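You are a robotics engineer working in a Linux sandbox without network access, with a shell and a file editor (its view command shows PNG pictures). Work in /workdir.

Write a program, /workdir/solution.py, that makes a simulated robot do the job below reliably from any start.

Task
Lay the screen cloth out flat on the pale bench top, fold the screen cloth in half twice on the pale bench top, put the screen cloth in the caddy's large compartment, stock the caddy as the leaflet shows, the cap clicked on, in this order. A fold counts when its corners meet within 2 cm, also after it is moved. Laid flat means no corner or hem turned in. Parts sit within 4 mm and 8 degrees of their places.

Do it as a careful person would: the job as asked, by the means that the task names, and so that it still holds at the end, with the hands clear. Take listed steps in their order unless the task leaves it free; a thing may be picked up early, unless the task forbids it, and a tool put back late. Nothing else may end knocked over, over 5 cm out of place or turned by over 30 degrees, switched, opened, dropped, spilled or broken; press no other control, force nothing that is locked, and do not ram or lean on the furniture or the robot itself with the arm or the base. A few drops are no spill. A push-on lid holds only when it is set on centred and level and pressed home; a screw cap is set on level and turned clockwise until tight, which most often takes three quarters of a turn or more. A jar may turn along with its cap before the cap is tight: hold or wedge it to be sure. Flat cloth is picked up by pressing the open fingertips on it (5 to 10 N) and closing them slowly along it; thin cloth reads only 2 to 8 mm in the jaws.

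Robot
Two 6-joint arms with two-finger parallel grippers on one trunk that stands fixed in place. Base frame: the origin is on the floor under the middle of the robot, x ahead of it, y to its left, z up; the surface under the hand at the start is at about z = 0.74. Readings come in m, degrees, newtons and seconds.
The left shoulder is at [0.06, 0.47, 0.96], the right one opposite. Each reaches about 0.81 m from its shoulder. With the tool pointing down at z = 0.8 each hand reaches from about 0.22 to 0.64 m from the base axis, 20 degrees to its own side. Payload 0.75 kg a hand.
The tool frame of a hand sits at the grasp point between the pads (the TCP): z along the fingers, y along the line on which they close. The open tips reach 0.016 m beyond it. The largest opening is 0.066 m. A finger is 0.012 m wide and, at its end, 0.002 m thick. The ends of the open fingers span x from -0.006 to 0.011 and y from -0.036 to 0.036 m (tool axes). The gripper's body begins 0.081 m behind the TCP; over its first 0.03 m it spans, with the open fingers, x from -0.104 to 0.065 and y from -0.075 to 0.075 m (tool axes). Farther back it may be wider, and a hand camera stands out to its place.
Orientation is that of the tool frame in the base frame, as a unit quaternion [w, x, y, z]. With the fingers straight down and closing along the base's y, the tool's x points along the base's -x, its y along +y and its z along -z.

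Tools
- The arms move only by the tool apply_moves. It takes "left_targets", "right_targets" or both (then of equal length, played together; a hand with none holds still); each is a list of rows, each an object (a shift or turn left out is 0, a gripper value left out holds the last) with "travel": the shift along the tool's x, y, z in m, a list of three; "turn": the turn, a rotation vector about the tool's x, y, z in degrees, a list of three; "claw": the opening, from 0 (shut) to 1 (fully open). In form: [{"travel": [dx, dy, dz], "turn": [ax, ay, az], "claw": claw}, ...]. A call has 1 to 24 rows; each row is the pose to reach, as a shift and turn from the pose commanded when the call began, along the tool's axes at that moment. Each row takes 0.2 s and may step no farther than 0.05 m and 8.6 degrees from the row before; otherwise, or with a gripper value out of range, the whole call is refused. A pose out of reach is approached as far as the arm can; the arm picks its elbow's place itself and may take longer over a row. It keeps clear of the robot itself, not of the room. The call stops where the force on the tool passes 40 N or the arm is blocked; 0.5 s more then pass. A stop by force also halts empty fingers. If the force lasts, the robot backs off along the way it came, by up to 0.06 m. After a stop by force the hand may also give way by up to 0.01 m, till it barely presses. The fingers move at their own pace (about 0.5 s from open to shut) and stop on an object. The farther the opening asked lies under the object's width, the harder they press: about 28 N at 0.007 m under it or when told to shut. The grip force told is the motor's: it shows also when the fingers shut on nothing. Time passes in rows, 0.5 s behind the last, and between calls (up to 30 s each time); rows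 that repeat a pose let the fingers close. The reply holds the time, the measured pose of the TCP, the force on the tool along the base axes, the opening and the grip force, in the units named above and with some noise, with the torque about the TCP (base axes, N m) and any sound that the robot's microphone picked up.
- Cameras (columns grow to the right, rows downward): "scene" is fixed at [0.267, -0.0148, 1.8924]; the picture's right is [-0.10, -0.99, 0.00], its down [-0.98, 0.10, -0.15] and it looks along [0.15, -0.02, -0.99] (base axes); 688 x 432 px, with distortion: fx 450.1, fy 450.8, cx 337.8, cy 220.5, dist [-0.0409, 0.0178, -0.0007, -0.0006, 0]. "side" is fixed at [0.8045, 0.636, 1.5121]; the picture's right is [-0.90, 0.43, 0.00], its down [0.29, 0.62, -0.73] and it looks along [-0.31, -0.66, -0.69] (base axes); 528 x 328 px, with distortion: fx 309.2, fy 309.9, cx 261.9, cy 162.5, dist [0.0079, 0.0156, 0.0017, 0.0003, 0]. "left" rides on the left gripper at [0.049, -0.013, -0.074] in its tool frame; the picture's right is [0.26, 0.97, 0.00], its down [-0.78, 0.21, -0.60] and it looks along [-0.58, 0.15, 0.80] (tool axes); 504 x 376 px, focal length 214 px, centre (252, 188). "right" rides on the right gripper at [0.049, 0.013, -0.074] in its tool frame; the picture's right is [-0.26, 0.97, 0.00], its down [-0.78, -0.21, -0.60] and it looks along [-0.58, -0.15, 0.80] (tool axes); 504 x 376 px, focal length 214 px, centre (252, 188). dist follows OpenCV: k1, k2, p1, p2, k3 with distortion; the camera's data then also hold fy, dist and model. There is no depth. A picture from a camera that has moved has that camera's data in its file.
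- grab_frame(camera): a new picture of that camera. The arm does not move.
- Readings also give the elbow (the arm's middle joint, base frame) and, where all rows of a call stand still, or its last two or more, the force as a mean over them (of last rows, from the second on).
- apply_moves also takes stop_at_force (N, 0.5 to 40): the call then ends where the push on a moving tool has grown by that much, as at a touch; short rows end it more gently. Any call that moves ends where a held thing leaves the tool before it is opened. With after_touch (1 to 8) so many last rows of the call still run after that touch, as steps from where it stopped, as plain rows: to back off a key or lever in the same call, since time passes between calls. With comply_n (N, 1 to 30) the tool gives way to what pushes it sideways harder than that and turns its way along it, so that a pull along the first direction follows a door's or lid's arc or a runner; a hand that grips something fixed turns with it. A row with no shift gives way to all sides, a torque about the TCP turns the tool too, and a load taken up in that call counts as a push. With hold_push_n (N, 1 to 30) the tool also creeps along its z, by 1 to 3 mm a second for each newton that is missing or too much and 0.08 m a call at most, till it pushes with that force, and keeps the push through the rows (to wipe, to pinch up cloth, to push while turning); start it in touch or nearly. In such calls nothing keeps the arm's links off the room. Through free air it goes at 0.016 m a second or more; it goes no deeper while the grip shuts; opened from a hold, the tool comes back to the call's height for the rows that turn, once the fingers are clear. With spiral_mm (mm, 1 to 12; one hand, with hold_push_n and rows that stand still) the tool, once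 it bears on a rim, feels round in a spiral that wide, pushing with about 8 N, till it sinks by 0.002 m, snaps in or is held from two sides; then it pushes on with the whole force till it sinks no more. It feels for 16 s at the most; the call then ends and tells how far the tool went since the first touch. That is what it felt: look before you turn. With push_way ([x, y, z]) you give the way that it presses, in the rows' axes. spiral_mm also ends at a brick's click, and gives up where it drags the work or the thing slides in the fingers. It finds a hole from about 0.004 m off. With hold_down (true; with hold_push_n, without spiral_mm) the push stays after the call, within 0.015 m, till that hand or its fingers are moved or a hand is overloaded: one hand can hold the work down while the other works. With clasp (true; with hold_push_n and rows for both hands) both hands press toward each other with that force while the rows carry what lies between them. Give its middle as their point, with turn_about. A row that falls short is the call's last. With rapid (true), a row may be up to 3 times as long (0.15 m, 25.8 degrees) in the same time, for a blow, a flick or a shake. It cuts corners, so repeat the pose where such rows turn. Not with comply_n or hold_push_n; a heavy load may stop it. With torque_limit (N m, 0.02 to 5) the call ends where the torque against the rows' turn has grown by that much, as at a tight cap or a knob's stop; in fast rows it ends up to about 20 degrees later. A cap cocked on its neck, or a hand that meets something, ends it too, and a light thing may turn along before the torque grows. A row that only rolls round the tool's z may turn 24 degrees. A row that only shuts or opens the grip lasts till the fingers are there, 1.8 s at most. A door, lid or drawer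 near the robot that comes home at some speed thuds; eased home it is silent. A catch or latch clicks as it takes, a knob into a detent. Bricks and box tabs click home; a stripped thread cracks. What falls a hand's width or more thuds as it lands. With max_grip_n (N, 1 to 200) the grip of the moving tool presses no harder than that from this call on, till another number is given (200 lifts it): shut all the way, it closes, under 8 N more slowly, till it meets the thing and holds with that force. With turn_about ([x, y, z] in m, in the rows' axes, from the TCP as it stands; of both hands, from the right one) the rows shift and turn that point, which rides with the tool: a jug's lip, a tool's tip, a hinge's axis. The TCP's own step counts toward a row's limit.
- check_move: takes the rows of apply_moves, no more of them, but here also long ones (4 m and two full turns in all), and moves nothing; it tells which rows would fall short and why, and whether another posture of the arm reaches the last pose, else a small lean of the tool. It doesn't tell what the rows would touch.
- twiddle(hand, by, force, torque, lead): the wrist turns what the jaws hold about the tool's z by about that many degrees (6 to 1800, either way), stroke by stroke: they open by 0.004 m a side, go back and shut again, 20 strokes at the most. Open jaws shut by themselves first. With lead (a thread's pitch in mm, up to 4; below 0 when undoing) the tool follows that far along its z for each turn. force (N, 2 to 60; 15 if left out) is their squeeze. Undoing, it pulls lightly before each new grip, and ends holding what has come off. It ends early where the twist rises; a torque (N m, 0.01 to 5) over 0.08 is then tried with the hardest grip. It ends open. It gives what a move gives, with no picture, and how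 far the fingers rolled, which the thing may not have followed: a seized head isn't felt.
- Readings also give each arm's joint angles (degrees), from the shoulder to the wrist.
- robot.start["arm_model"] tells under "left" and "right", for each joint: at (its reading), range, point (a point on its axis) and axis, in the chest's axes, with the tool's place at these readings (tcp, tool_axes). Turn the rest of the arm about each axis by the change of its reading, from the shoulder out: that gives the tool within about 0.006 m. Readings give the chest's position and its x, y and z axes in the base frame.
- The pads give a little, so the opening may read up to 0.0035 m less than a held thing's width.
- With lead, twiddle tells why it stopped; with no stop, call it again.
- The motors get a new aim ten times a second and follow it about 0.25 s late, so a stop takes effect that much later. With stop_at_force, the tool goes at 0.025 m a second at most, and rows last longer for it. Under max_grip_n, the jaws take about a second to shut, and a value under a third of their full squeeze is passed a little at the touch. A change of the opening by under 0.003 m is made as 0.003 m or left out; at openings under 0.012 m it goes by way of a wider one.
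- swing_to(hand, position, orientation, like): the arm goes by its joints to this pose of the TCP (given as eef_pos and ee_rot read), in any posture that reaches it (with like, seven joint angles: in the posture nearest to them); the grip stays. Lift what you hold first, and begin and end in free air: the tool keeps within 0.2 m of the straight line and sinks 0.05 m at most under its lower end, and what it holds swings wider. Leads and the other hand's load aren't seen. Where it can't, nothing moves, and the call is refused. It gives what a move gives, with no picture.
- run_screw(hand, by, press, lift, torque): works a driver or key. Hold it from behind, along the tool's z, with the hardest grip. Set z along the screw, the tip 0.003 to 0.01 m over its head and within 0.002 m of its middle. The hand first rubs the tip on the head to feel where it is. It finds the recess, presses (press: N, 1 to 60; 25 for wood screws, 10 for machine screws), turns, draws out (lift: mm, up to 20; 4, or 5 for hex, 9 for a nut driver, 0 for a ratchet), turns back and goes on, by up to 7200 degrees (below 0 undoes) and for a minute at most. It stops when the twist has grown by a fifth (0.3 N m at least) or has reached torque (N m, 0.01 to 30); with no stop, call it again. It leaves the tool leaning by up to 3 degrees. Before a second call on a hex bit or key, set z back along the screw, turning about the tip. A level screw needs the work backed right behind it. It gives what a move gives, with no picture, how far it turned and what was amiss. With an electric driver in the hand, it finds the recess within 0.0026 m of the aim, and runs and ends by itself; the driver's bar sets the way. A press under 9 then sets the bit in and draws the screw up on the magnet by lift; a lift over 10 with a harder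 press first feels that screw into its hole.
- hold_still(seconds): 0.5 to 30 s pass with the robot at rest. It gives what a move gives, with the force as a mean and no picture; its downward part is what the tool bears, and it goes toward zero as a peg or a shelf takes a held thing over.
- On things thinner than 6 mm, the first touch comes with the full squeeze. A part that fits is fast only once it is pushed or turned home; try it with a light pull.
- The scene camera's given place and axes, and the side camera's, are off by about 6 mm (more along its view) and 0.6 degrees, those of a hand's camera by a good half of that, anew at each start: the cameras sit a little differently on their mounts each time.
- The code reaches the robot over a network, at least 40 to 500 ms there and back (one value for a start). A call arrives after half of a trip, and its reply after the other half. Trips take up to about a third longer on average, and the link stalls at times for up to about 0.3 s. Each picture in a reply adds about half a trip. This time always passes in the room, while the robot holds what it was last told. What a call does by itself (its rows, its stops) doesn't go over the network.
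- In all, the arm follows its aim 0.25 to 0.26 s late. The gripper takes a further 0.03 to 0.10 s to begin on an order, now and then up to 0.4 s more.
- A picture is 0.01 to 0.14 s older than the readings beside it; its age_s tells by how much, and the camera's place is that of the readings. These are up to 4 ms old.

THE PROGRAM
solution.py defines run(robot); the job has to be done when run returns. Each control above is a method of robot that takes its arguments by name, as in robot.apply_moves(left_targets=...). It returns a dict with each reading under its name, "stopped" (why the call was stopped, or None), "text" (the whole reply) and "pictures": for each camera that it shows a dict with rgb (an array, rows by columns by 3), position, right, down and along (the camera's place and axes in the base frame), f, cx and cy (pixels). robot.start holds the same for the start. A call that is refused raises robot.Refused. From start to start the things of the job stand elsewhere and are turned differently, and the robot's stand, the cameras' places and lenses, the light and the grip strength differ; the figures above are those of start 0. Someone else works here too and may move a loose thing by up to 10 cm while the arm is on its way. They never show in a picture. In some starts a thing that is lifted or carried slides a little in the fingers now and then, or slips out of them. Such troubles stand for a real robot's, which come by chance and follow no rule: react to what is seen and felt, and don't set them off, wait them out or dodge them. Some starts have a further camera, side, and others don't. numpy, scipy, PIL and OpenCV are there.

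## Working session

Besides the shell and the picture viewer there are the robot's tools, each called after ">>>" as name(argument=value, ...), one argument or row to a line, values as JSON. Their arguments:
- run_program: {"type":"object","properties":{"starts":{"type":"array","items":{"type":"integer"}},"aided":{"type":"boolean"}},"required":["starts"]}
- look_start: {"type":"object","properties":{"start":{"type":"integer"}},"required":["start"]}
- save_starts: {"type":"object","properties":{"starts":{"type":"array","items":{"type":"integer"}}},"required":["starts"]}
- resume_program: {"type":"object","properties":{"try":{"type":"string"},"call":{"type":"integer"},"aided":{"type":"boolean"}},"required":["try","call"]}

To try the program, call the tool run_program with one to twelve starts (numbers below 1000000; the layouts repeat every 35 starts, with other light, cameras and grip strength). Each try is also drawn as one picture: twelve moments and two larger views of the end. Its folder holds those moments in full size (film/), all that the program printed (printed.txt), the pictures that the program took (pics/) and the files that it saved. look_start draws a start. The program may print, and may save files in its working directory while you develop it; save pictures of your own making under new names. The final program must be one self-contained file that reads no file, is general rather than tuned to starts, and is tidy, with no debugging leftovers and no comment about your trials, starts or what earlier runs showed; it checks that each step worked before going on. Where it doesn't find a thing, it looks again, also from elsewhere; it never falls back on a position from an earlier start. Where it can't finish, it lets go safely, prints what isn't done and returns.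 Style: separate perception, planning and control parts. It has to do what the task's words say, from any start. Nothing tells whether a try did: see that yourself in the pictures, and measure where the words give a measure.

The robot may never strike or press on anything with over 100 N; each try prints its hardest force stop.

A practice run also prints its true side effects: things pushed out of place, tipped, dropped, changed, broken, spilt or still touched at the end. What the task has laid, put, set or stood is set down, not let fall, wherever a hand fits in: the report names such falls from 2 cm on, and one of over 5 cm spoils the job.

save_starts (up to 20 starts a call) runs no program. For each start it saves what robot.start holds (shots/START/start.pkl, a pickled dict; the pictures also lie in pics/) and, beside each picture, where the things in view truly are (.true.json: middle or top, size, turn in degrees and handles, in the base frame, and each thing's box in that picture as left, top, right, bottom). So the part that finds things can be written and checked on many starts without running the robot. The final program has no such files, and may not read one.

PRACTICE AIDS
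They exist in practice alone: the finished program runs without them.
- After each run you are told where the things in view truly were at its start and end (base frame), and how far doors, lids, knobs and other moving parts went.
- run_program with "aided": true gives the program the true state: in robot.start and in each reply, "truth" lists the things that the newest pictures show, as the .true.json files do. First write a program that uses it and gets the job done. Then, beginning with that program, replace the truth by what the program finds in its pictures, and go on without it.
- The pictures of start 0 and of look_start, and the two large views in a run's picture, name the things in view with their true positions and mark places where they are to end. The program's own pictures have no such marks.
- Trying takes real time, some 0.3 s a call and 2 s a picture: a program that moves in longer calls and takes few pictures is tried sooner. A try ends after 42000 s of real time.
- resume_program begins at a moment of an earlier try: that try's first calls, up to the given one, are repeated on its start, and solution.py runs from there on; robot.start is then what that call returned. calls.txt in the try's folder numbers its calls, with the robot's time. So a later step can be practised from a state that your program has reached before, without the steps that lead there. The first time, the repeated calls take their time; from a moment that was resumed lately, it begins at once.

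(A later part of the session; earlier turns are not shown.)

```bash
cd /workdir/dev; cat a23.py | head -30; cat z.py; cat x3.py; cat ed.py; cat ../src/60_setup.py; cat ../src/62_part_jobs.py
```

```text
from fake import *
import lib,time,glob,pickle,re,sys
lib.log=lambda *a:None; lib.mm=lambda a:np.round(1000*np.asarray(a,float)).astype(int).tolist()
def loadc(f):
    d=pickle.load(open(f,'rb')); b=fake_bench(0,0); b.corner=d['corner']; b.tray=replace(TRAY,middle=d['tray'][0],yaw=d['tray'][1]); b.caddy=replace(CADDY,middle=d['caddy'][0],yaw=d['caddy'][1])
    b.loose={BRUSH:resting(BRUSH,b.tray.middle,BENCH_Z+LINING)}; b.cloth=Outline(d['outline'])
    v=d['view']; V=View.__new__(View); V.rgb=v['rgb']; V.pose=Pose(v['place'],v['axes']); V.focal=v['focal']; V.centre=v['centre']; V.distortion=v['dist']; V.cache={}; V.hidden=v['hidden']; V.joints=None
    return b,V,d
def files(run): return sorted(glob.glob('/workdir/runs/%s_start*/c*.pkl'%run),key=lambda f:(int(re.search(r'start(\d+)',f)[1]),int(re.search(r'/c(\d+)',f)[1])))
if __name__=='__main__':
  for f in files('041')[::2]:
    b,V,d=loadc(f); t=time.time(); g=plan_deep_hold(ERR,b,d['held'].reshape(-1,2),0); H=whole_hems(b.cloth,d['held'].reshape(-1,2))
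    if b.cloth.share<0.68 and not g: continue
    out='%s:%s %.2f hems %s'%(re.search(r'start(\d+)',f)[1],f.split('_')[-1][:-4],b.cloth.share,[round(float(c),1) for c,_ in H[:4]])
    if g:
        paths,key=raising_bar(ERR,b,g); start,tw=bar_between(g); ways=TOWARDS if (b.cloth.middle-start[:2])@direction(start[3]+90)>0 else AWAY
        key[4]=0.265; P=plan_bar_lay(ERR,b,key,tw,0.22,ways,sheet_shape(0.265,0.22,0.115),[(0,0.067),(0,0.058),(-0.035,0.008),(-0.035,0.002)])
        out+=' %s %s'%('near' if ways is TOWARDS else 'far',P and (P[1],[(lib.mm(P[0][s][-1].tip[:2]),round(float(P[0][s][-1].axes[2,1]),2)) for s in SIDES]))
    t1=time.time()-t; t=time.time(); F=b.cloth.frame()
    if b.cloth.share>0.68: out+=' pulls %s'%[bool(plan_pull(ERR,b,c)) for c in (F[::2],F[1::2])]
    print(out,'%.1f %.1f'%(t1,time.time()-t))
  b,V,d=loadc(glob.glob('/workdir/runs/041_start1/c*_f2.pkl')[0]); c=d['truth']['swab tube']['centre']; p=V.project(np.array([c[0],c[1],0.83])).round().astype(int)
  T=tints(V)[p[1]-7:p[1]+8:2,p[0]-7:p[0]+8:2]; np.set_printoptions(precision=2,suppress=True,linewidth=200); print(V.rgb[p[1],p[0]]); print(T[3:5,2:6].reshape(-1,3).T); print(TUBE)
# z.py cols file... : c*.pkl -> zoomed top view round the cloth with true corners; jpg as is
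from a23 import *
from PIL import Image
import os
def zoomed(f,half=float(os.environ.get("H",0.17))):
    cell=half/189
    b,V,d=loadc(f); m=b.cloth.middle; g=Grid(m-half,m+half,cell)
    im=np.clip(cv2.remap(V.rgb.astype(np.float32),g.pixels(V,BENCH_Z+0.005),None,cv2.INTER_CUBIC),0,255).astype(np.uint8)
    for k,c in enumerate(d['truth'].get('screen cloth',{}).get('own_corners',[])):
        p=tuple(int(v) for v in g.index(np.array(c))[::-1]); cv2.circle(im,p,3,(255,0,0),1); cv2.putText(im,str(k),(p[0]+4,p[1]-4+10*(k%2)),0,.4,(255,0,0),1)
    return im
cols=int(sys.argv[1]); ims=[]
for pat in sys.argv[2:]:
    for f in sorted(glob.glob('/workdir/runs/'+pat)):
        im=zoomed(f) if f.endswith('.pkl') else np.array(Image.open(f).convert('RGB'))
        s=min(376/im.shape[0],504/im.shape[1]); im=cv2.resize(im,None,fx=s,fy=s,interpolation=cv2.INTER_AREA)
        cv2.putText(im,'/'.join(f.split('/')[-2:])[:-4],(3,12),0,.42,(0,0,255),1); ims.append(im)
rows=[]
for i in range(0,len(ims),cols):
    rows.append(np.hstack([np.pad(x,((0,378-x.shape[0]),(0,2),(0,0))) for x in ims[i:i+cols]]))
W=max(r.shape[1] for r in rows); os.makedirs('/workdir/view',exist_ok=True)
Image.fromarray(np.vstack([np.pad(r,((0,0),(0,W-r.shape[1]),(0,0))) for r in rows])).save('/workdir/view/a.png')
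ORD=[None]; REF=[None]
def setup(bench):
    closed,inw=bench.cloth.side_facing(bench.fold_faces); REF[0]=(closed,inw); rt=direction(heading(inw)-90)
    C=tc(); r=np.argsort(C[:,:2]@rt); R=sorted(r[2:],key=lambda i:C[i,2]); L=sorted(r[:2],key=lambda i:C[i,2]); ORD[0]=[R[1],R[0],L[0],L[1]]
def tr(tag):
    C=tc()[ORD[0]]*1000; rig=RIG[0]; m,n=REF[0]; I=lambda a:np.round(a).astype(int)
    log('TR',tag,'u',I((C[:,:2]-1000*m)@direction(heading(n)-90)),'v',I((C[:,:2]-1000*m)@n),'z',I(C[:,2]-740),'max %.0f xy %.0f'%(length(C[:,None]-C[None]).max(),length((C[:,None]-C[None])[...,:2]).max()),'top',TRUTH['screen cloth']['top_z'],'w',[a.width for a in rig.arms.values()])
def see(rig,tag,cams=('side',)):
    for c in cams:
        try: shot(rig.look(c),tag+'_'+c)
        except rig.robot.Refused: shot(rig.look('scene'),tag+'_scene')
    tr(tag)
def drag_to(rig,bench,place,way,stations):
    real=bench.compartment; bench.compartment=lambda:replace(real(),middle=np.array(place),yaw=way+90)
    draw_by_spine(rig,bench,stations); bench.compartment=real; bench.fold_faces=direction(way); look_at_cloth(rig,bench); layers(bench,ORD[0])
def sub(p,*pairs):
    p='/workdir/'+p; s=open(p).read()
    for a,b in pairs:
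        assert s.count(a)==1,(p,a,s.count(a)); s=s.replace(a,b)
    open(p,'w').write(s)
def cut(p,a,b,new):
    p='/workdir/'+p; s=open(p).read(); i=s.index(a); j=s.index(b,i) if b else len(s); open(p,'w').write(s[:i]+new+s[j:])

def rep(p,a,b): sub('src/'+p,(a,b))


# ======================================================================================
# The job: getting ready
# ======================================================================================

SURVEY_POSES = {        # azimuth, reach, height, lean, twist
    "left": [(58, 0.42, 0.97, 0, -20), (48, 0.54, 0.95, 0, 30), (45, 0.62, 0.94, 25, -30), (35, 0.48, 0.94, -10, -60),
             (20, 0.42, 0.94, 0, 60), (25, 0.32, 0.95, 10, 0), (60, 0.56, 0.94, 20, -70), (38, 0.46, 0.98, -15, 70)],
    "right": [(50, 0.40, 0.97, 0, -20), (48, 0.54, 0.95, 0, 30), (45, 0.62, 0.94, 25, -30), (28, 0.52, 0.92, -10, -50),
              (10, 0.50, 0.92, 0, 60), (25, 0.32, 0.92, 10, 0), (30, 0.56, 0.90, 15, -70), (35, 0.44, 0.96, -15, 70)]}


def get_ready(rig):
    """Clear the scene camera's view and calibrate the cameras and arms on the bench top."""
    for side in SIDES:
        here = rig.arms[side].pose
        rig.swing(side, Pose(at_height(here.place, max(here.place[2], 1.0)), hand_axes(0)))
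    rig.travel({side: stowed(side) for side in SIDES}, openings={side: FULL_OPENING for side in SIDES})
    scene, views = rig.look("scene", 3), {side: [] for side in SIDES}
    given = scene.pose
    for attempt in range(2):
        for side in SIDES:
            for azimuth, reach, z, lean, twist in SURVEY_POSES[side]:
                rig.travel({side: polar_pose(side, azimuth - 6 * attempt, reach - 0.04 * attempt, z, lean, twist)})
                views[side].append(rig.look(side))
            rig.travel({side: stowed(side)})
        scene.pose, errors = given, {side: ArmErrors(side) for side in SIDES}
        misfit = calibrate(scene, views, errors)
        if misfit < 6:
            rig.scene_pose = scene.pose
            for side in SIDES:
                rig.arms[side].errors = errors[side]
            return scene
    raise Trouble("the cameras could not be calibrated on the bench top")


# ======================================================================================
# The job: clearing room and stocking the caddy
# ======================================================================================

STOCKING_ORDER = (BOTTLE, CAP, BRUSH, TUBE, BULB)
SEARCH_POSES = [("left", 5, 0.33), ("left", 5, 0.5), ("left", 35, 0.5), ("left", 45, 0.34),
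                ("right", 55, 0.4), ("right", 35, 0.5), ("right", 5, 0.42), ("right", -15, 0.3)]


def survey(rig, bench):
    """Look at the whole bench with the arms out of the way."""
    rig.stow(*SIDES)
    bench.update(rig.look("scene", 2))


def hand_views(rig, z=0.97):
    """Pictures of the bench from the hands' cameras, one at a time."""
    for side, azimuth, reach in SEARCH_POSES:
        rig.fetch(side, polar_pose(side, azimuth, reach, z), FULL_OPENING)
        yield rig.look(side)


def find_bench(rig, scene):
    """The bench with the caddy and the tray on it; what the scene camera does not show, the hands' cameras look for."""
    bench, views = Bench(scene), hand_views(rig, 1.05)
    while not (bench.caddy and bench.tray):
        view = next(views, None)
        if view is None:
            raise Trouble("the caddy and the tray cannot both be found")
        bench.update_boxes(view, only_missing=True)
        survey(rig, bench)
    return bench


def search(rig, bench, part):
    """If it is not known where a part is, look for it from above and then with the hands' cameras."""
    if part not in bench.loose:
        survey(rig, bench)
    return part in bench.loose or any(bench.update_from_hand(view, part) for view in hand_views(rig))


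def locate(rig, bench, part):
    if not search(rig, bench, part):
        raise Trouble(f"the {part.name} cannot be found")
    return bench.loose[part]


def handle(rig, bench, part, plan, finish):
    """Take a part and finish with it as told. After a mishap, stand it somewhere if it is still held."""
    handler = Handler(rig, bench, part, plan)
    try:
        handler.take()
        finish(handler)
        return True
    except Mishap as mishap:
        log('MISHAP', mishap)  #D
        bench.failed[part].append(plan)
        rescue(handler)
        return False


def rescue(handler):
    """Stand a held part on a free spot close by; failing that, lower it where it is."""
    errors, part = handler.arm.errors, handler.part
    try:
        if handler.held and handler.view:
            here = handler.held.carried(handler.grip, handler.arm.goal).foot
            handler.go_to(handler.arm.goal.shifted(UP * max(OVER_CADDY_Z - here[2], 0.035 * (part is CAP))))
            for spot in free_spots(handler.bench, part, [], lambda spots: length(spots - here[:2])):
                for _, yaw in grasps(errors, spot, handler.plan.lean, narrow_opening(part), handler.bench.solids()):
                    handler.plan = replace(handler.plan, put_yaw=yaw)
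                    if can_turn(errors, handler.arm.goal, handler.pose_for(at_height(spot.foot, CARRY_Z))):
                        return handler.set_down(spot.foot)
    except Mishap as mishap:
        log('MISHAP in rescue', mishap)  #D
    try:
        if handler.held:
            handler.lower(handler.arm.pose.tip[2] - BENCH_Z)
    except Mishap:
        pass
    handler.let_go()


def shift_part(rig, bench, part, keep_out, cost):
    """Bring a part to the cheapest free spot that a hand can reach; False if there is no way."""
    plan = plan_shift(rig.errors, bench, locate(rig, bench, part), keep_out, cost)
    if plan:
        handle(rig, bench, part, plan, Handler.stand_up if plan.goal.standing else Handler.lay_down)
    return plan is not None


def make_way(rig, bench, part, keep_out):
    """Move the nearest neighbour of a part that no hand can get at."""
    here = bench.loose[part].middle[:2]
    apart = {other: length(sighting.middle[:2] - here) for other, sighting in bench.loose.items() if other is not part}
    return any(shift_part(rig, bench, other, keep_out + [Solid(here, 0, radius=0.17)], lambda spots: length(spots - here))
               for other in sorted(apart, key=lambda other: (other is BRUSH, apart[other])) if apart[other] < 0.16)


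def clear_room(rig, bench):
    """Stand the parts aside that are in the way of the work on the cloth. One that the cloth covers has to wait."""
    left_out, patience = [], {part: len(plans) + 2 for part, plans in bench.failed.items()}
    for _ in range(12):
        survey(rig, bench)
        in_way = [part for part in bench.in_the_way() if part not in left_out and len(bench.failed[part]) < patience[part]]
        if not in_way:
            break
        part = max(in_way, key=lambda part: bench.loose[part].middle[1])
        here, keep_out = bench.loose[part].middle[:2], [bench.work_area(0.09)]
        no_nearer = [Solid(here - [0, 1], 0, half=(1, 1.05))]
        if not (shift_part(rig, bench, part, keep_out, lambda spots: length(spots - here) - spots[:, 1])
                or shift_part(rig, bench, part, no_nearer, lambda spots: length(spots - SHOULDER["left"][:2]))):
            left_out.append(part)


def stock_part(rig, bench, part):
    """Put one part in its place, by way of the middle of the bench if the right hand cannot reach it."""
    relay = lambda spots: length(spots - [bench.corner[0] + 0.14, -0.06])
    for _ in range(12):
        survey(rig, bench)
        sighting, rig.heard = locate(rig, bench, part), ""
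        plan = sighting.standing and plan_transfer(rig.errors["right"], bench, sighting, [bench.seat(part)], bench.failed[part])
        if plan and plan.cost < 8:
            if handle(rig, bench, part, plan, Handler.put_on_bottle if part is CAP else Handler.seat):
                seen = bench.in_seat(rig.look("right"), part)
                if seen:
                    if part is CAP:
                        click_cap(rig, seen)
                    return bench.seated.append(part)
        elif not shift_part(rig, bench, part, [], relay) and not make_way(rig, bench, part, []):
            raise Trouble(f"no hand can get at the {part.name}")
    raise Trouble(f"the {part.name} could not be put in its place")


def click_cap(rig, cap):
    if "snap" not in rig.heard and not any(press_cap(rig, cap.at(CAP.height)) for _ in range(3)):
        raise Trouble("the cap does not click on")


def still_seated(rig, bench, part):
    """Look at a part in the caddy from above, from up to three sides."""
    place = bench.seat(part).foot[:2]
    for turn in (0, -35, 35):
        yaw = heading(place - SHOULDER["right"][:2]) + turn
        pose = reaching(rig.arms["right"].errors, at_height(place - 0.01 * direction(yaw), SAFE_Z), yaw)
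        if pose:
            rig.fetch("right", pose, FULL_OPENING)
            if bench.in_seat(rig.look("right"), part):
                return True
    return False


def stock_caddy(rig, bench):
    """Put all the parts in their places, then see that they are all still there."""
    for _ in range(3):
        for part in STOCKING_ORDER:
            if part not in bench.seated:
                stock_part(rig, bench, part)
                log('STOCKED', part.name)  #D
        for part in STOCKING_ORDER[::-1]:
            under_cap = part is BOTTLE and CAP in bench.seated
            if not under_cap and not still_seated(rig, bench, part):
                bench.seated.remove(part)
        if len(bench.seated) == len(STOCKING_ORDER):
            return
    raise Trouble("the parts do not stay in their places")
```

```bash
cd /workdir/dev; cat > a50.py <<'E'
from a23 import *
def loadp(f):
    d=pickle.load(open(f,'rb')); v=d['view']; V=View.__new__(View); V.rgb=v['rgb']; V.pose=Pose(v['place'],v['axes']); V.focal=v['focal']; V.centre=v['centre']; V.distortion=v['dist']; V.cache={}; V.hidden=v['hidden']; V.joints=None
    return V,d
def tipof(o,c,out):
    return int((o.points@out-(length(o.points-c)>0.05)).argmax())
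if __name__=='__main__':
  for f in sorted(glob.glob('/workdir/runs/08[56]*/p*.pkl')):
    V,d=loadp(f); c,out=d['corner'],d['out']; S=Outline(d['outline']); t=time.time(); H=see_cloth(V,lambda p:np.ones(len(p))); t=time.time()-t
    C=np.array(d['truth']['screen cloth']['own_corners']); z=(C[length(C[:,:2]-c)<0.04,2]-0.74)*1000
    ks=(c-d['scene'][:2])@out/(d['scene'][2]-CLOTH_Z); kh=(c-V.pose.place[:2])@out/(V.pose.place[2]-CLOTH_Z)
    if H is None: print(f,'none'); continue
    i,j=tipof(S,c,out),tipof(H,c,out)
    os_,oh=(S.points[i]-S.full_corner(i))@out,(H.points[j]-H.full_corner(j))@out
    print(f[-25:],z.round(1),'ks %.2f kh %.2f os %.1f oh %.1f rel %.1f abs %.1f t %.2f'%(ks,kh,1000*os_,1000*oh,1000*(oh-os_)/(kh-ks),1000*(H.points[j]-S.points[i])@out/(kh-ks),t))
E
python3 build.py; python3 a50.py; rm -f ../view/a.png; python3 z.py 3 '085_start43/s*peek*.jpg'
```

```text
085_start43/p260_f152.pkl [2. 1.] ks 0.28 kh 3.34 os -2.7 oh 4.3 rel 2.3 abs -8.8 t 0.15
/workdir/runs/085_start43/p265_f130.pkl none
085_start43/p267_f145.pkl [7. 9.] ks 0.36 kh 1.86 os -1.5 oh 5.5 rel 4.7 abs 9.7 t 0.07
085_start43/p269_f152.pkl [7. 9.] ks 0.36 kh 2.74 os -1.5 oh 27.9 rel 12.4 abs 10.1 t 0.07
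/workdir/runs/085_start43/p309_f230.pkl none
086_start43/p260_f152.pkl [2. 1.] ks 0.28 kh 3.32 os -2.4 oh 5.3 rel 2.5 abs -8.4 t 0.07
/workdir/runs/086_start43/p265_f130.pkl none
086_start43/p267_f145.pkl [7. 9.] ks 0.36 kh 1.85 os -1.6 oh 6.4 rel 5.3 abs 10.0 t 0.07
086_start43/p269_f152.pkl [7. 9.] ks 0.36 kh 2.75 os -1.6 oh 27.4 rel 12.1 abs 10.1 t 0.07
```

View /workdir/view/a.png

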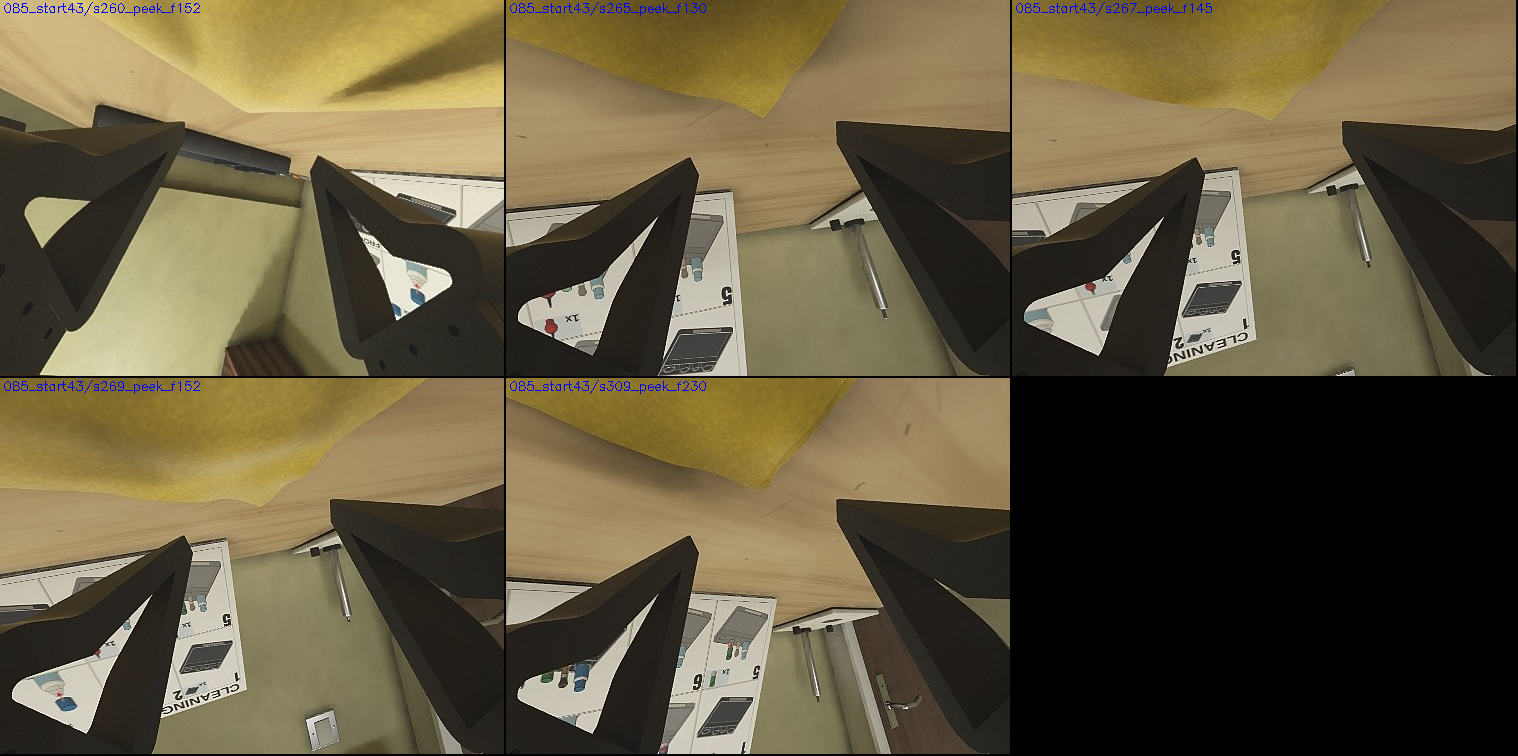

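```bash
cd /workdir/dev; diff -r ../src ../src_ctx18; cat ../src/32_plan_parts.py | sed -n 1,209p
```

```text
diff -r ../src/34_plan_folds.py ../src_ctx18/34_plan_folds.py
12d11
< RIDGE_GATHER = 0.058                          # the width of cloth that is gathered into that ridge
98c97
<         first = Pinch(fold + INSET * inward, yaw, tilt, RIDGE_GATHER)
---
>         first = Pinch(fold + 0.015 * inward, yaw, tilt, 0.046)


# ======================================================================================
# Planning: taking a part from one place to another
# ======================================================================================

PADS = np.array([TIP[0], 0.0, 0.0])          # midway between the pads, in tool axes
CARRY_Z = BENCH_Z + 0.044                    # a foot at this height passes over the tray and the caddy
OVER_CADDY_Z = BENCH_Z + 0.053


def wide_opening(part):
    return min(part.grip_width + 0.022, FULL_OPENING)


def narrow_opening(part):
    return min(max(part.grip_width + 0.012, 0.03), FULL_OPENING)


def grasp_pose(sighting, yaw, lean):
    """The hand on a part. The lean is that against the part's axis; on a lying part the yaw is 0 or 180."""
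    frame = np.eye(3) if sighting.standing else rot_z(heading(sighting.axis)) @ rot_y(sighting.tilt)
    axes = frame @ hand_axes(yaw, lean)
    pose = Pose(sighting.at(sighting.part.grip_height) - axes @ PADS, axes)
    floor = (sighting.balls() @ [0, 0, 1, -1]).min()
    too_low = floor + 0.002 - (pose.tip[2] - 0.005 * abs(axes[2, 0]))
    return pose.shifted(axes[:, 2] * max(too_low, 0) / axes[2, 2])


def drawn_back(pose, z=SAFE_Z - 0.012):
    """The pose from which the hand comes in along its fingers, with its tips above all that stands near."""
    shift = pose.axes[:, 2] * max(z - pose.tip[2], 0.04) / min(pose.axes[2, 2], -0.5)
    return pose.shifted(np.minimum(shift, [0.02, 1, 1]))


def grasp_cost(errors, pose, opening, solids, cloth):
    """What speaks against a grasp and the way to it; None if it cannot be made."""
    way = [Pose(place, pose.axes) for place in np.linspace(pose.place, drawn_back(pose).place, 5)]
    spare = min(reach_left(errors, step) for step in (way[0], way[-1], pose.shifted(UP * 0.05)))
    if spare < 2:
        return None
    balls = np.vstack([hand_balls(step, opening) for step in way])
    room = clearance(balls, solids)
    if room < 0.002 or (pose.point(HAND_BALLS[:, :3])[:, 2] - HAND_BALLS[:, 3]).min() < BENCH_Z + 0.006:
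        return None
    fingers = pose.point(TIP + np.outer([-1, 1], [0, opening / 2, 0]))
    on_cloth = max(cloth.depth(fingers).max() + 0.012, 0) if cloth else 0
    twist = wrap(heading(-pose.axes[:, 0]) - heading(pose.place - SHOULDER[errors.side]))
    return (max(0.02 - room, 0) / 0.01) ** 2 + (max(12 - spare, 0) / 10) ** 2 + on_cloth / 0.01 + (twist / 120) ** 2


def grasps(errors, sighting, lean, opening, solids, cloth=None):
    """The costs and the yaws of the grasps with a given lean, best first."""
    yaws = range(0, 360, 15) if sighting.standing else [0 if lean > 0 else 180]
    costs = [(grasp_cost(errors, grasp_pose(sighting, yaw, lean), opening, solids, cloth), yaw) for yaw in yaws]
    return sorted(option for option in costs if option[0] is not None)


def can_turn(errors, start, goal):
    """Whether the wrist can follow from one pose to the other with a part that is kept level."""
    return all(reach_left(errors, pose) > 1.5 for pose in level_path(errors.side, start, goal, [])[::2])


@dataclass
class Transfer:
    """How one hand takes a part and where it brings it."""
    side: str
    lean: float
    take_yaw: float
    goal: Sighting
    put_yaw: float
    cost: float


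def plan_transfer(errors, bench, sighting, goals, failed=()):
    """The best way to take a part to the first of the goals that can be reached; None if none can."""
    part, solids = sighting.part, bench.solids(without=[sighting.part])
    to_stand = bool(goals) and goals[0].standing
    leans = part.leans if sighting.standing else (52, 58, -48, -54) if to_stand else (90, -90, 70, -70, 110, -110, 52, -52, 128)
    takes = []
    for lean in leans:
        tries = sum((plan.side, plan.lean) == (errors.side, lean) for plan in failed)
        for cost, yaw in grasps(errors, sighting, lean, wide_opening(part), solids, bench.cloth)[:6]:
            hand = grasp_pose(sighting, yaw, lean)
            lifted = raising_path(errors, hand, sighting, solids) if to_stand and not sighting.standing else [hand.shifted(UP * 0.044)]
            takes += [(lean, yaw, cost + 2 * tries, lifted[-1])] if lifted else []
    for goal in goals if takes else ():
        on_bottle = goal.foot[2] > CARRY_Z
        around_goal = bench.solids(without=[part, BOTTLE]) if on_bottle else solids
        puts = {lean: grasps(errors, goal, lean, narrow_opening(part), around_goal) for lean in {take[0] for take in takes}}
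        plans = [(Transfer(errors.side, lean, yaw, goal, put_yaw, cost + put_cost + (lean / (11 if on_bottle else 40)) ** 2), hand)
                 for lean, yaw, cost, hand in takes for put_cost, put_yaw in puts[lean]]
        for plan, hand in sorted(plans, key=lambda item: item[0].cost)[:80]:
            if can_turn(errors, hand, grasp_pose(goal, plan.put_yaw, plan.lean).shifted(UP * 0.044)):
                return plan
    return None


def raising_path(errors, hand, held, solids):
    """A way to lift a lying part and stand it upright in the air; None if there is none."""
    raised = hand.shifted(UP * 0.045)
    upright = Sighting(held.part, at_height(raised.point(PADS), CARRY_Z), UP)
    goals = [pose_to_put(hand, held, upright, yaw) for yaw in range(0, 360, 20)]
    for goal in sorted(goals, key=lambda goal: length(turn_vector(hand.axes.T @ goal.axes))):
        path = straight(raised, goal, 0.08) if reach_left(errors, goal) > 6 else []
        if path and all(reach_left(errors, pose) > 1 and clearance(loaded_balls(hand, held, pose), solids) > 0.003
                        for pose in path[::-2]):
            return straight(hand, raised, 0.08) + path
    return None


def loaded_balls(hand, held, pose):
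    """A hand and the part that it holds, when the hand has gone to another pose."""
    return np.vstack([hand_balls(pose, held.part.grip_width), held.carried(hand, pose).balls()])


def pose_to_put(hand, held, goal, yaw):
    """The hand's pose that brings the part it holds upright to a goal, with the fingers closing across the yaw."""
    across = unit(np.cross(hand.axes[:, 1], held.axis))
    now = np.array([across, np.cross(held.axis, across), held.axis]).T
    axes = rot_z(yaw) @ now.T @ hand.axes
    return Pose(goal.foot - axes @ hand.local(held.foot), axes)


def level_path(side, start, goal, vias, speed=0.16):
    """Poses that turn only about the upright while the hand goes by way of some places."""
    swivel = lambda pose: wrap(heading(pose.axes[:, 1]) - 90 - heading(pose.place - SHOULDER[side]))
    turn = swivel(goal) - swivel(start) + heading(goal.place - SHOULDER[side]) - heading(start.place - SHOULDER[side])
    places = np.array([start.place, *vias, goal.place])
    way = np.r_[0, np.cumsum(length(np.diff(places, axis=0)) + 1e-6)]
    rest = turn_vector((rot_z(turn) @ start.axes).T @ goal.axes)
    count = int(max(way[-1] / (speed * ROW_TIME), abs(turn) / 7) * 1.6) + 2
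    return [Pose(np.array([np.interp(t * way[-1], way, column) for column in places.T]),
                 rot_z(t * turn) @ start.axes @ turn_matrix(t * rest)) for t in eased(count)]


def carry_path(errors, hand, held, goal, solids):
    """A way for a hand with a part: low, round what stands in the way, else over it. None if there is none."""
    solids = [solid for solid in solids if solid.top > CARRY_Z]
    room = lambda pose: clearance(loaded_balls(hand, held, pose), solids)
    ends = [(end.place, min(room(end) - 0.001, 0.002)) for end in (hand, goal)]

    def fits(path, margin):
        return all(reach_left(errors, pose) > 0.5 and
                   room(pose) > min(margin, *(least + 0.4 * length(pose.place - place) for place, least in ends))
                   for pose in path[len(path) // 2::2] + path[:len(path) // 2:2])

    z = max(hand.place[2], goal.place[2])
    detour = lambda via: length(via - hand.place) + length(via - goal.place)
    vias = sorted((np.array([x, y, z]) for x in np.arange(0.28, 0.67, 0.048) for y in np.arange(-0.62, 0.5, 0.06)), key=detour)
    over = hand.place[2] + SAFE_Z - 0.02 - held.foot[2]
    routes = [[]] + [[via] for via in vias[:70]] + [[at_height(hand.place, over), at_height(goal.place, over)]]
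    for margin, route in itertools.product((0.018, 0.006), routes):
        path = level_path(errors.side, hand, goal, route)
        if fits(path, margin):
            return path
    return None


def free_spots(bench, part, keep_out, cost):
    """Places on the bench where a part could stand with room for a hand round it, cheapest first."""
    spots = np.array([bench.place(back, right) for back in np.arange(0.06, 0.42, 0.02) for right in np.arange(0.07, 1.11, 0.02)])
    solids = bench.solids(without=[part])
    room = np.min([solid.beside(spots) - (0.025 if solid.top < CARRY_Z else 0.045) for solid in solids], 0)
    free = room > part.grip_width / 2
    for solid in keep_out:
        free &= solid.beside(spots) > 0
    if bench.cloth:
        free &= bench.cloth.depth(spots) < -0.015 - bench.berth
    spots = spots[free][np.argsort(cost(spots[free]) - 2 * np.minimum(room[free], 0.05))]
    chosen = []
    for spot in spots:
        if len(chosen) < 8 and all(length(spot - other) > 0.035 for other in chosen):
            chosen.append(spot)
    return [resting(part, spot, BENCH_Z) for spot in chosen]


def plan_shift(errors, bench, sighting, keep_out, cost):
    """How to stand a part on the cheapest free spot; else how to lay it where it can be stood up. None if neither works."""
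    part, failed = sighting.part, bench.failed[sighting.part]
    too_far = lambda side, spots, slack: 20 * np.maximum(abs(length(spots - SHOULDER[side][:2]) - 0.44) - slack, 0)
    for side in SIDES:
        goals = free_spots(bench, part, keep_out, lambda spots: cost(spots) + too_far(side, spots, 0.17))
        plan = plan_transfer(errors[side], bench, sighting, goals, failed)
        if plan:
            return plan
    for side in () if sighting.standing else SIDES:
        spots = free_spots(bench, part, [], lambda spots: length(spots - sighting.middle[:2]) + too_far(side, spots, 0.06))
        for spot, bearing in itertools.product(spots, range(0, 360, 45)):
            goal = resting(part, spot.foot, BENCH_Z, bearing)
            plan = plan_transfer(errors[side], bench, sighting, [goal], failed)
            if plan and plan_transfer(errors[side], bench, goal, [spot]):
                return plan
    return None


def peeping_pose(rig_arm, bench, hand, held, view, pose, solids):
    """A pose close to the given one from which the camera sees the rim of the held part's socket past the part."""
    mount, best = rig_arm.camera_on_hand(), None
    for shift in sorted(itertools.product((0, 0.02, -0.02), (0, -0.025, 0.025, -0.045, 0.045)), key=length):
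        there = pose.shifted(at_height(shift, 0))
        load, balls = held.carried(hand, there), loaded_balls(hand, held, there)
        if reach_left(rig_arm, there) > 1.5 and clearance(balls, [solid for solid in solids if solid.top > CARRY_Z]) > 0.006:
            seen = view.without(False)
            seen.pose = Pose(there.point(mount.place), there.axes @ mount.axes)
            share = rim_in_view(bench.without_seated(hide(seen, load, margin=5)), bench.caddy, held.part).mean()
            if best is None or share > best[0] + 0.1:
                best = share, there
    return best[1] if best else pose
```

```bash
cd /workdir/dev; cat t23.py var.py; for r in 087 088 089 090 091 092 093 094 095; do echo == $r; grep -h -E "VAR|hold|LAYERS" ../runs/${r}_start43/log.txt | cut -c1-170; done
```

```text
def clog(tag): pass
def next_variant():
    n=int(open('/workdir/dev/count').read()); open('/workdir/dev/count','w').write(str(n+1)); return VARIANTS[n%len(VARIANTS)]
def run(robot):
    global INSET,RIDGE_SPAN,RIDGE_GATHER,RIDGE_LIFT,RIDGE_DRAWS
    rig=begin(robot,ST); V=next_variant(); log('VARIANT',V); g,l,d,o,h=np.array(V[:5])/1000; RIDGE_GATHER,RIDGE_LIFT,RIDGE_DRAWS=g,l,(d,); INSET=V[5]/1000; RIDGE_SPAN=V[6]/1000
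    try:
        bench=Bench(rig.look('scene',1)); bench.fold_faces=rig.extra['faces']; setup(bench)
        first,grips,paths,way=needed(plan_second_fold(rig.errors,bench)); R=replace(grips['right'],opening=o); E=rig.errors['right']
        pinch(rig,{'left':first},l); shot(rig.look('left'),'left'); rig.move('left',grips['left'].above(l),speed=0.06)
        rig.travel({'right':beside_ridge(E,R)},openings={'right':FULL_OPENING if END_VIEW else o})
        if END_VIEW:
            p=[reaching(E,at_height(R.place+0.075*direction(R.yaw)+s*direction(R.yaw-90),BENCH_Z+z),R.yaw+165) for z,s in ((0.16,0.1),(0.03,0.01))]
            log('apart',arms_apart({'left':rig.arms['left'].goal,'right':p[1]}))
            rig.travel({'right':p[0]}); rig.move('right',p[1]); see(rig,'end',('right',)); rig.move('right',p[0]); rig.travel({'right':beside_ridge(E,R)},openings={'right':o})
        rig.move('right',R.above(0.06)); 
        rig.move('right',R.above(h),speed=0.08); log('tip z',mm(rig.arms['right'].pose.tip[2]-BENCH_Z)); see(rig,'down',('right',))
        close_slowly(rig,{'right':R}); log('w',[a.width for a in rig.arms.values()])
        k=int(np.argmax([p.tip[2] for p in paths['left']]))+1
        follow(rig,paths); slip_out(rig,SIDES); bench.fold_faces=direction(way); survey(rig,bench); layers(bench,ORD[0])
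    except Exception: log(traceback.format_exc())
    log('real',time.time()-T0)
ST='084_start43/st2_255.pkl'; END_VIEW=0; VARIANTS=[(58,35,35,40,12,15,115),(58,30,35,40,12,15,112),(46,35,35,40,12,9,118),(52,35,35,40,12,21,110)]
== 087
[255 t517] VARIANT (46, 15, 35, 40, 10)
[262 t532] hold [0.0038]
== 088
[255 t517] VARIANT (58, 15, 35, 30, 16)
[262 t533] hold [0.0046]
== 089
[255 t517] VARIANT (46, 30, 35, 34, 18)
[263 t534] hold [0.0019]
== 090
[255 t517] VARIANT (46, 45, 30, 34, 22)
[262 t533] hold [0.0027]
== 091
[255 t517] VARIANT (46, 35, 35, 40, 13)
[263 t534] hold [0.0023]
[280 t570] LAYERS u [139 153 152 147] v [57 44 59 63] z [2 1 7 6] max 21 top 0.767 share 1.03 [154.3, 156.8]
== 092
[255 t517] VARIANT (46, 45, 26, 40, 14)
[262 t533] hold [0.0019]
[279 t568] LAYERS u [141 152 156 146] v [58 46 56 60] z [2 1 7 6] max 16 top 0.767 share 1.02 [152.4, 156.5]
== 093
[255 t517] VARIANT (40, 40, 35, 40, 13)
[262 t533] hold [0.0023]
[279 t568] LAYERS u [140 155 156 145] v [62 47 54 59] z [2 1 6 6] max 21 top 0.769 share 1.00 [148.7, 154.3]
== 094
[255 t517] VARIANT (46, 40, 26, 44, 11)
[263 t534] hold [0.0023]
[280 t569] LAYERS u [141 151 154 144] v [51 42 57 62] z [1 1 5 4] max 21 top 0.768 share 1.04 [156.2, 159.5]
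== 095
[255 t517] VARIANT (46, 55, 20, 40, 16)
[262 t533] hold [0.0023]
[279 t568] LAYERS u [145 156 159 146] v [54 43 53 59] z [1 1 5 5] max 19 top 0.766 share 1.03 [153.3, 157.8]
```

```bash
cd /workdir/dev; cat > e1.py <<'E'
from ed import *
sub('src/34_plan_folds.py',
("RIDGE_GATHER = 0.058                          # the width of cloth that is gathered into that ridge\n",""),
("fold + INSET * inward, yaw, tilt, RIDGE_GATHER","fold + 0.015 * inward, yaw, tilt, 0.046"),
("RIDGE_LIFT, RIDGE_DRAWS = 0.015, (0.035, 0.026) # how high and how far the doubled cloth is drawn, so that it rises in a ridge",
 "RIDGE_LIFT = 0.035                            # how high the doubled cloth is drawn, so that it rises in a ridge,\nRIDGE_DRAWS = (0.035, 0.026)                  # and how far"),
("tilt - 37, 0.04, roll=roll)","tilt - 37, 0.042, roll=roll)"))
rep('51_cloth_skills.py',"grip.above(0.01), speed=0.08","grip.above(0.012), speed=0.08")
rep('24_bench.py',"        self.scene = scene  #D\n        self.cloth = see_cloth(scene, self.floor_at)","        self.scene, self.cloth = scene, see_cloth(scene, self.floor_at)")
rep('24_bench.py',"self.tray = self.caddy = self.cloth = None","self.scene = self.tray = self.caddy = self.cloth = None")
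sub('src/22_cloth_view.py',
("    def sides(self):",'''    def corner_towards(self, way):
        """The corner that lies farthest in a direction, and the way in which it points."""
        corners = self.full_corners()
        k = (corners @ way).argmax()
        return corners[k], unit(unit(corners[k] - corners[k - 1]) + unit(corners[k] - corners[k - 3]))

    def jut(self, corner, outward):
        """How far the tip by a corner reaches beyond the place where the sides would meet."""
        tip = int((self.points @ outward - (length(self.points - corner) > 0.05)).argmax())
        return float((self.points[tip] - self.full_corner(tip)) @ outward)

    def sides(self):'''),
("most = (0.007, 0.0105)","most = (0.009, 0.0105)"))
open('/workdir/src/22_cloth_view.py','a').write('''

def corner_rise(views, floor_at, corner, outward):
    """How far a corner stands above the hems beside it: the more aslant of two views shows it jutting out farther."""
    outlines = [see_cloth(view, floor_at) for view in views]
    if None in outlines:
        return None
    juts = [outline.jut(corner, outward) for outline in outlines]
    slants = [(corner - view.pose.place[:2]) @ outward / (view.pose.place[2] - CLOTH_Z) for view in views]
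    return (juts[1] - juts[0]) / (slants[1] - slants[0])
''')
rep('33_plan_cloth.py',"def plan_slide(",'''def peeks(errors, bench, corner, outward):
    """The ways to bring a hand's camera low over the cloth, looking out across a corner: the hand, its pose above and below."""
    for turn, side in itertools.product((0, -15, 15), sorted(SIDES, key=lambda side: unit(SHOULDER[side][:2] - corner) @ outward)):
        yaw = heading(outward) + turn
        poses = hand_path(errors[side], [[*(corner - 0.085 * direction(yaw)), z, yaw, 32] for z in (SAFE_Z, BENCH_Z + 0.065)])
        if poses and clearance(hand_balls(poses[1], FULL_OPENING), bench.solids()) > 0.005:
            yield side, *poses


def plan_slide(''')
sub('src/63_cloth_jobs.py',
("def smooth(rig, bench):",'''def measure_rise(rig, bench, way):
    """How far the corner that lies in a direction stands up; 0 if no hand can see it."""
    corner, outward = bench.cloth.corner_towards(way)
    for side, above, below in peeks(rig.errors, bench, corner, outward):
        rig.fetch(side, above, FULL_OPENING)
        rig.move(side, below)
        rise = corner_rise((bench.scene, view := rig.look(side)), bench.floor_at, corner, outward)
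        rise = rise_hook(rig, bench, view, corner, outward, rise)  #D
        if rise is not None:
            return rise
    log('NO PEEK')  #D
    return 0.0


def lay_corner(rig, bench, way, most, strokes):
    """Stroke the corner that lies in a direction while it stands up too far; tell whether it lies down in the end."""
    while measure_rise(rig, bench, way) > most:
        plan = plan_stroke(rig.errors, bench, bench.cloth.corner_towards(way)[0])
        if not plan or not strokes:
            return False
        rig.stow(*SIDES)
        stroke(rig, *plan)
        log('DID K')  #D
        look_at_cloth(rig, bench)
        strokes -= 1
    return True


def smooth(rig, bench):'''),
('''        if lies_flat(bench.cloth, progress.leeway) and lies_clear(bench) and plan_first_fold(rig.errors, bench):
            return
        try:
''','''        try:
            if ready_to_fold(rig, bench, progress):
                return
'''),
("def lay_flat(rig, bench, attempts=45):",'''def ready_to_fold(rig, bench, progress):
    """Whether the cloth lies flat where the hands can fold it. The far left corner will end on top, so it must not curl up."""
    lies_well = lambda: lies_flat(bench.cloth, progress.leeway) and lies_clear(bench)
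    if not lies_well() or not plan_first_fold(rig.errors, bench):
        return False
    if lay_corner(rig, bench, direction(45), FLAT_RISE + progress.leeway, strokes=2) and lies_well():
        return True
    rig.stow(*SIDES)
    progress.note_curl()
    return False


def lay_flat(rig, bench, attempts=45):'''),
('''            self.near_misses, self.leeway = 2, min(self.leeway + CURL / 4, CURL)
''','''            self.note_curl()

    def note_curl(self):
        self.near_misses, self.leeway = 2, min(self.leeway + CURL / 4, CURL)
'''),
('''# ======================================================================================

def hang_up''','''# ======================================================================================

FLAT_RISE, FOLDED_RISE = 0.006, 0.016       # how far the corner that ends on top may stand up


def hang_up'''))
sub('src/64_fold_jobs.py',
('''        draw_by_spine(rig, bench, UP_TO_CADDY)
''','''        draw_by_spine(rig, bench, UP_TO_CADDY)
        look_at_cloth(rig, bench)
        mid_hook(bench)  #D
    if lies_folded(bench.cloth, 2) and not lay_corner(rig, bench, direction(bench.caddy.yaw + 45), FOLDED_RISE, strokes=1):
        raise Mishap("the top corner stands off the others")
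'''))
E
python3 e1.py; cat >> dbg.py <<'E'
USE_TRUTH=[False]
def rise_hook(rig,bench,view,corner,outward,rise):
    shot(view,'peek'); z=None
    if 'screen cloth' in TRUTH:
        C=tc(); z=C[length(C[:,:2]-corner)<0.05,2]-BENCH_Z
    log('RISE',None if rise is None else mm(rise),'true',None if z is None else mm(z),'share %.2f'%bench.cloth.share)
    pickle.dump(dict(view=pack(view),truth=dict(TRUTH),outline=bench.cloth.points,corner=corner,out=outward,scene=rig.scene_pose.place,sview=pack(bench.scene)),open('p%03d.pkl'%rig.robot.n,'wb'))
    return float(z.max()) if USE_TRUTH[0] and z is not None and len(z) else rise
E
cat > t12.py <<'E'
class Enough(Exception): pass
FILM+=['ridge']; CAP_T=2300; USE_TRUTH[0]=True
ORDER=[None]
def f1(rig,bench):
    grips=needed(plan_first_fold(rig.errors,bench))[0]; key,tw=bar_between(grips); F=tc()
    r=np.argsort(F[:,:2]@direction(key[3])); f=lambda i:F[i,:2]@direction(key[3]+90); o=sorted(r[:2],key=f)+sorted(r[2:],key=f)   # Lb Lt Rb Rt
    ORDER[0]=[o[3],o[2],o[0],o[1]]; log('FLATZ',mm(F[ORDER[0],2]-BENCH_Z),'bar',round(key[3])); fold_once(rig,bench)
def mid_hook(bench): layers(bench,ORDER[0]); LAST[0]=bench.cloth
def q(k):
    def g(bench):
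        if LAST[0] is not bench.cloth: layers(bench,ORDER[0])
        LAST[0]=bench.cloth; return OLD[k][2](bench)
    return g
OLD=list(CLOTH_STEPS); LAST=[None]
for k in (1,2,3): CLOTH_STEPS[k]=(OLD[k][0],f1 if k==1 else OLD[k][1],q(k))
_spread=spread_once
def spread_once(rig,*a):
    if rig.reply['t']>CAP_T: raise Enough()
    return _spread(rig,*a)
_handle=handle
def handle(rig,*a):
    if rig.reply['t']>CAP_T+400: raise Enough()
    return _handle(rig,*a)
def run(robot):
    rig=begin(robot)
    try:
        bench=find_bench(rig,get_ready(rig)); checkpoint(rig,'ready')
        for part in PARTS: search(rig,bench,part)
        put_cloth_away(rig,bench,[])
        if rig.reply['t']<1200: log('AGAIN'); put_cloth_away(rig,bench,[])
        stock_caddy(rig,bench); log('ALL STOCKED'); look_at_cloth(rig,bench); layers(bench,ORDER[0])
    except Exception: log(traceback.format_exc())
    log('real',time.time()-T0)
E
cat > t24.py <<'E'
def run(robot):
    rig=begin(robot,'084_start43/st2_255.pkl'); USE_TRUTH[0]=True
    global FOLDED_RISE
    FOLDED_RISE=0.003
    try:
        bench=Bench(rig.look('scene',2)); bench.fold_faces=rig.extra['faces']; setup(bench); tr('start')
        fold_again(rig,bench)
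    except Exception: log(traceback.format_exc())
    look_at_cloth(rig,bench); layers(bench,ORD[0]); log(lies_folded(bench.cloth,2))
    log('real',time.time()-T0)
def mid_hook(bench): layers(bench,ORD[0])
E
python3 build.py dbg.py x3.py t24.py
```

```text
(no output)
```

>>> resume_program(
  try="084_start43",
  call=255,
  aided=true,
)

```text
start 43: the program ran to its end; ended at 624 s after 47 calls; force stops 0; side effects: none; picture: runs/100_start43/film.png
truly, at the start (base frame, m): screen cloth middle [0.482, 0.129, 0.761], its own corners [[0.588, 0.13, 0.752], [0.52, 0.164, 0.741], [0.427, 0.138, 0.741], [0.501, 0.018, 0.776]], 23% lying open; pale bench top top [0.595, -0.19, 0.74], turned 90.0 degrees; caddy's large compartment top [0.414, -0.485, 0.744], turned -90.0 degrees; screen cleaner middle [0.449, 0.195, 0.799], turned -136.0 degrees; dusting brush middle [0.28, 0.135, 0.8], turned -90.0 degrees; swab tube middle [0.308, 0.28, 0.785], turned 4.0 degrees; air bulb middle [0.377, 0.016, 0.801], turned 172.0 degrees; pump cap middle [0.275, 0.024, 0.759], turned -177.0 degrees; supplies tray middle [0.28, 0.13, 0.749], turned -90.0 degrees
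truly, at the end (base frame, m): screen cloth middle [0.409, -0.185, 0.765], its own corners [[0.415, -0.11, 0.743], [0.459, -0.189, 0.741], [0.453, -0.217, 0.741], [0.412, -0.116, 0.741]], 20% lying open; pale bench top top [0.595, -0.19, 0.74], turned 90.0 degrees; caddy's large compartment top [0.414, -0.485, 0.744], turned -90.0 degrees; screen cleaner middle [0.457, 0.364, 0.799], turned -92.0 degrees; dusting brush middle [0.28, 0.134, 0.8], turned -90.0 degrees; swab tube middle [0.308, 0.28, 0.785], turned 4.0 degrees; air bulb middle [0.414, 0.245, 0.801], turned -157.0 degrees; pump cap middle [0.355, 0.362, 0.755], turned 110.0 degrees; supplies tray middle [0.28, 0.129, 0.749], turned -90.0 degrees
```

```bash
cd /workdir/dev; cut -c1-220 ../runs/100_start43/log.txt; rm -f ../view/a.png; python3 z.py 3 '100_start43/s*ridge*.jpg' '100_start43/c*.pkl' '091_start43/s*down*.jpg'
```

```text
[257 t517] TR start u [ 146  146 -149 -151] v [142 139 132 136] z [2 1 7 9] max 297 xy 297 top 0.751 w [0.0315, 0.0315]
[257 t517] site [393.0, -90.5] -107 cost 0.7
[257 t517] tipped right 45
[257 t517] tipped left 15
[257 t517] F2 plan [384.5, -45.7] -27 [30, -7] [[338.0, -73.7], [448.0, -107.3]] -107
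[261 t528] bear {'left': ([4.2, -2.2, 8.6], 2.9, [-3.0, 7.0, 9.0])}
[262 t531] pinched {'left': ([384.5, -45.7], -27, 30, 0.003, [5.7, -4.3, 0.5], 7, 0)}
[263 t533] hold [0.0019]
[269 t548] hold [0.0019, 0.0042]
[279 t568] f0 corners [[492, 2, 741], [489, 9, 741], [498, 6, 746], [499, 1, 747]] gaps [8, 9, 9, 11, 14, 5] open 0.27 top 0.766 
[279 t568] f0 area 0.258 sides [140.7, 140.1, 146.0, 141.2] bulge [11.4, 4.6, 4.3, 5.1] miss [12.5, 4.7, 2.8, 6.0] 
[279 t568] LAYERS u [146 151 152 148] v [54 48 58 61] z [1 1 6 7] max 14 top 0.766 share 1.03 [154.9, 156.6]
[279 t568] carry plan [381.7, -107.8] -115 40
[283 t583] hold [0.0019]
[283 t583] Traceback (most recent call last):
  File "solution.py", line 3538, in run
    fold_again(rig,bench)
    ~~~~~~~~~~^^^^^^^^^^^
  File "solution.py", line 3316, in fold_again
    draw_by_spine(rig, bench, UP_TO_CADDY)
    ~~~~~~~~~~~~~^^^^^^^^^^^^^^^^^^^^^^^^^
  File "solution.py", line 3325, in draw_by_spine
    scoop(rig, "right", closing)
    ~~~~~^^^^^^^^^^^^^^^^^^^^^^^
  File "solution.py", line 2560, in scoop
    check_hold(rig, [side], FOUR_LAYERS)
    ~~~~~~~~~~^^^^^^^^^^^^^^^^^^^^^^^^^^
  File "solution.py", line 2497, in check_hold
    raise Mishap("the fingers have not caught the cloth")
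<run_path>.Mishap: the fingers have not caught the cloth

[302 t624] f1 corners [[415, -110, 743], [459, -189, 741], [453, -217, 741], [412, -116, 741]] gaps [90, 114, 7, 29, 87, 109] open 0.2 top 0.829 
[302 t624] f1 area 0.191 sides [143.7, 74.1, 147.0, 104.2] bulge [6.3, 11.8, 31.6, 3.4] miss [2.5, 15.6, 19.5, -3.8] 
[302 t624] LAYERS u [143 105  79 136] v [-67  15  27 -66] z [3 1 1 1] max 114 top 0.829 share 0.76 [126.0, 161.0]
[302 t624] False
[302 t624] real 191.76531839370728
```

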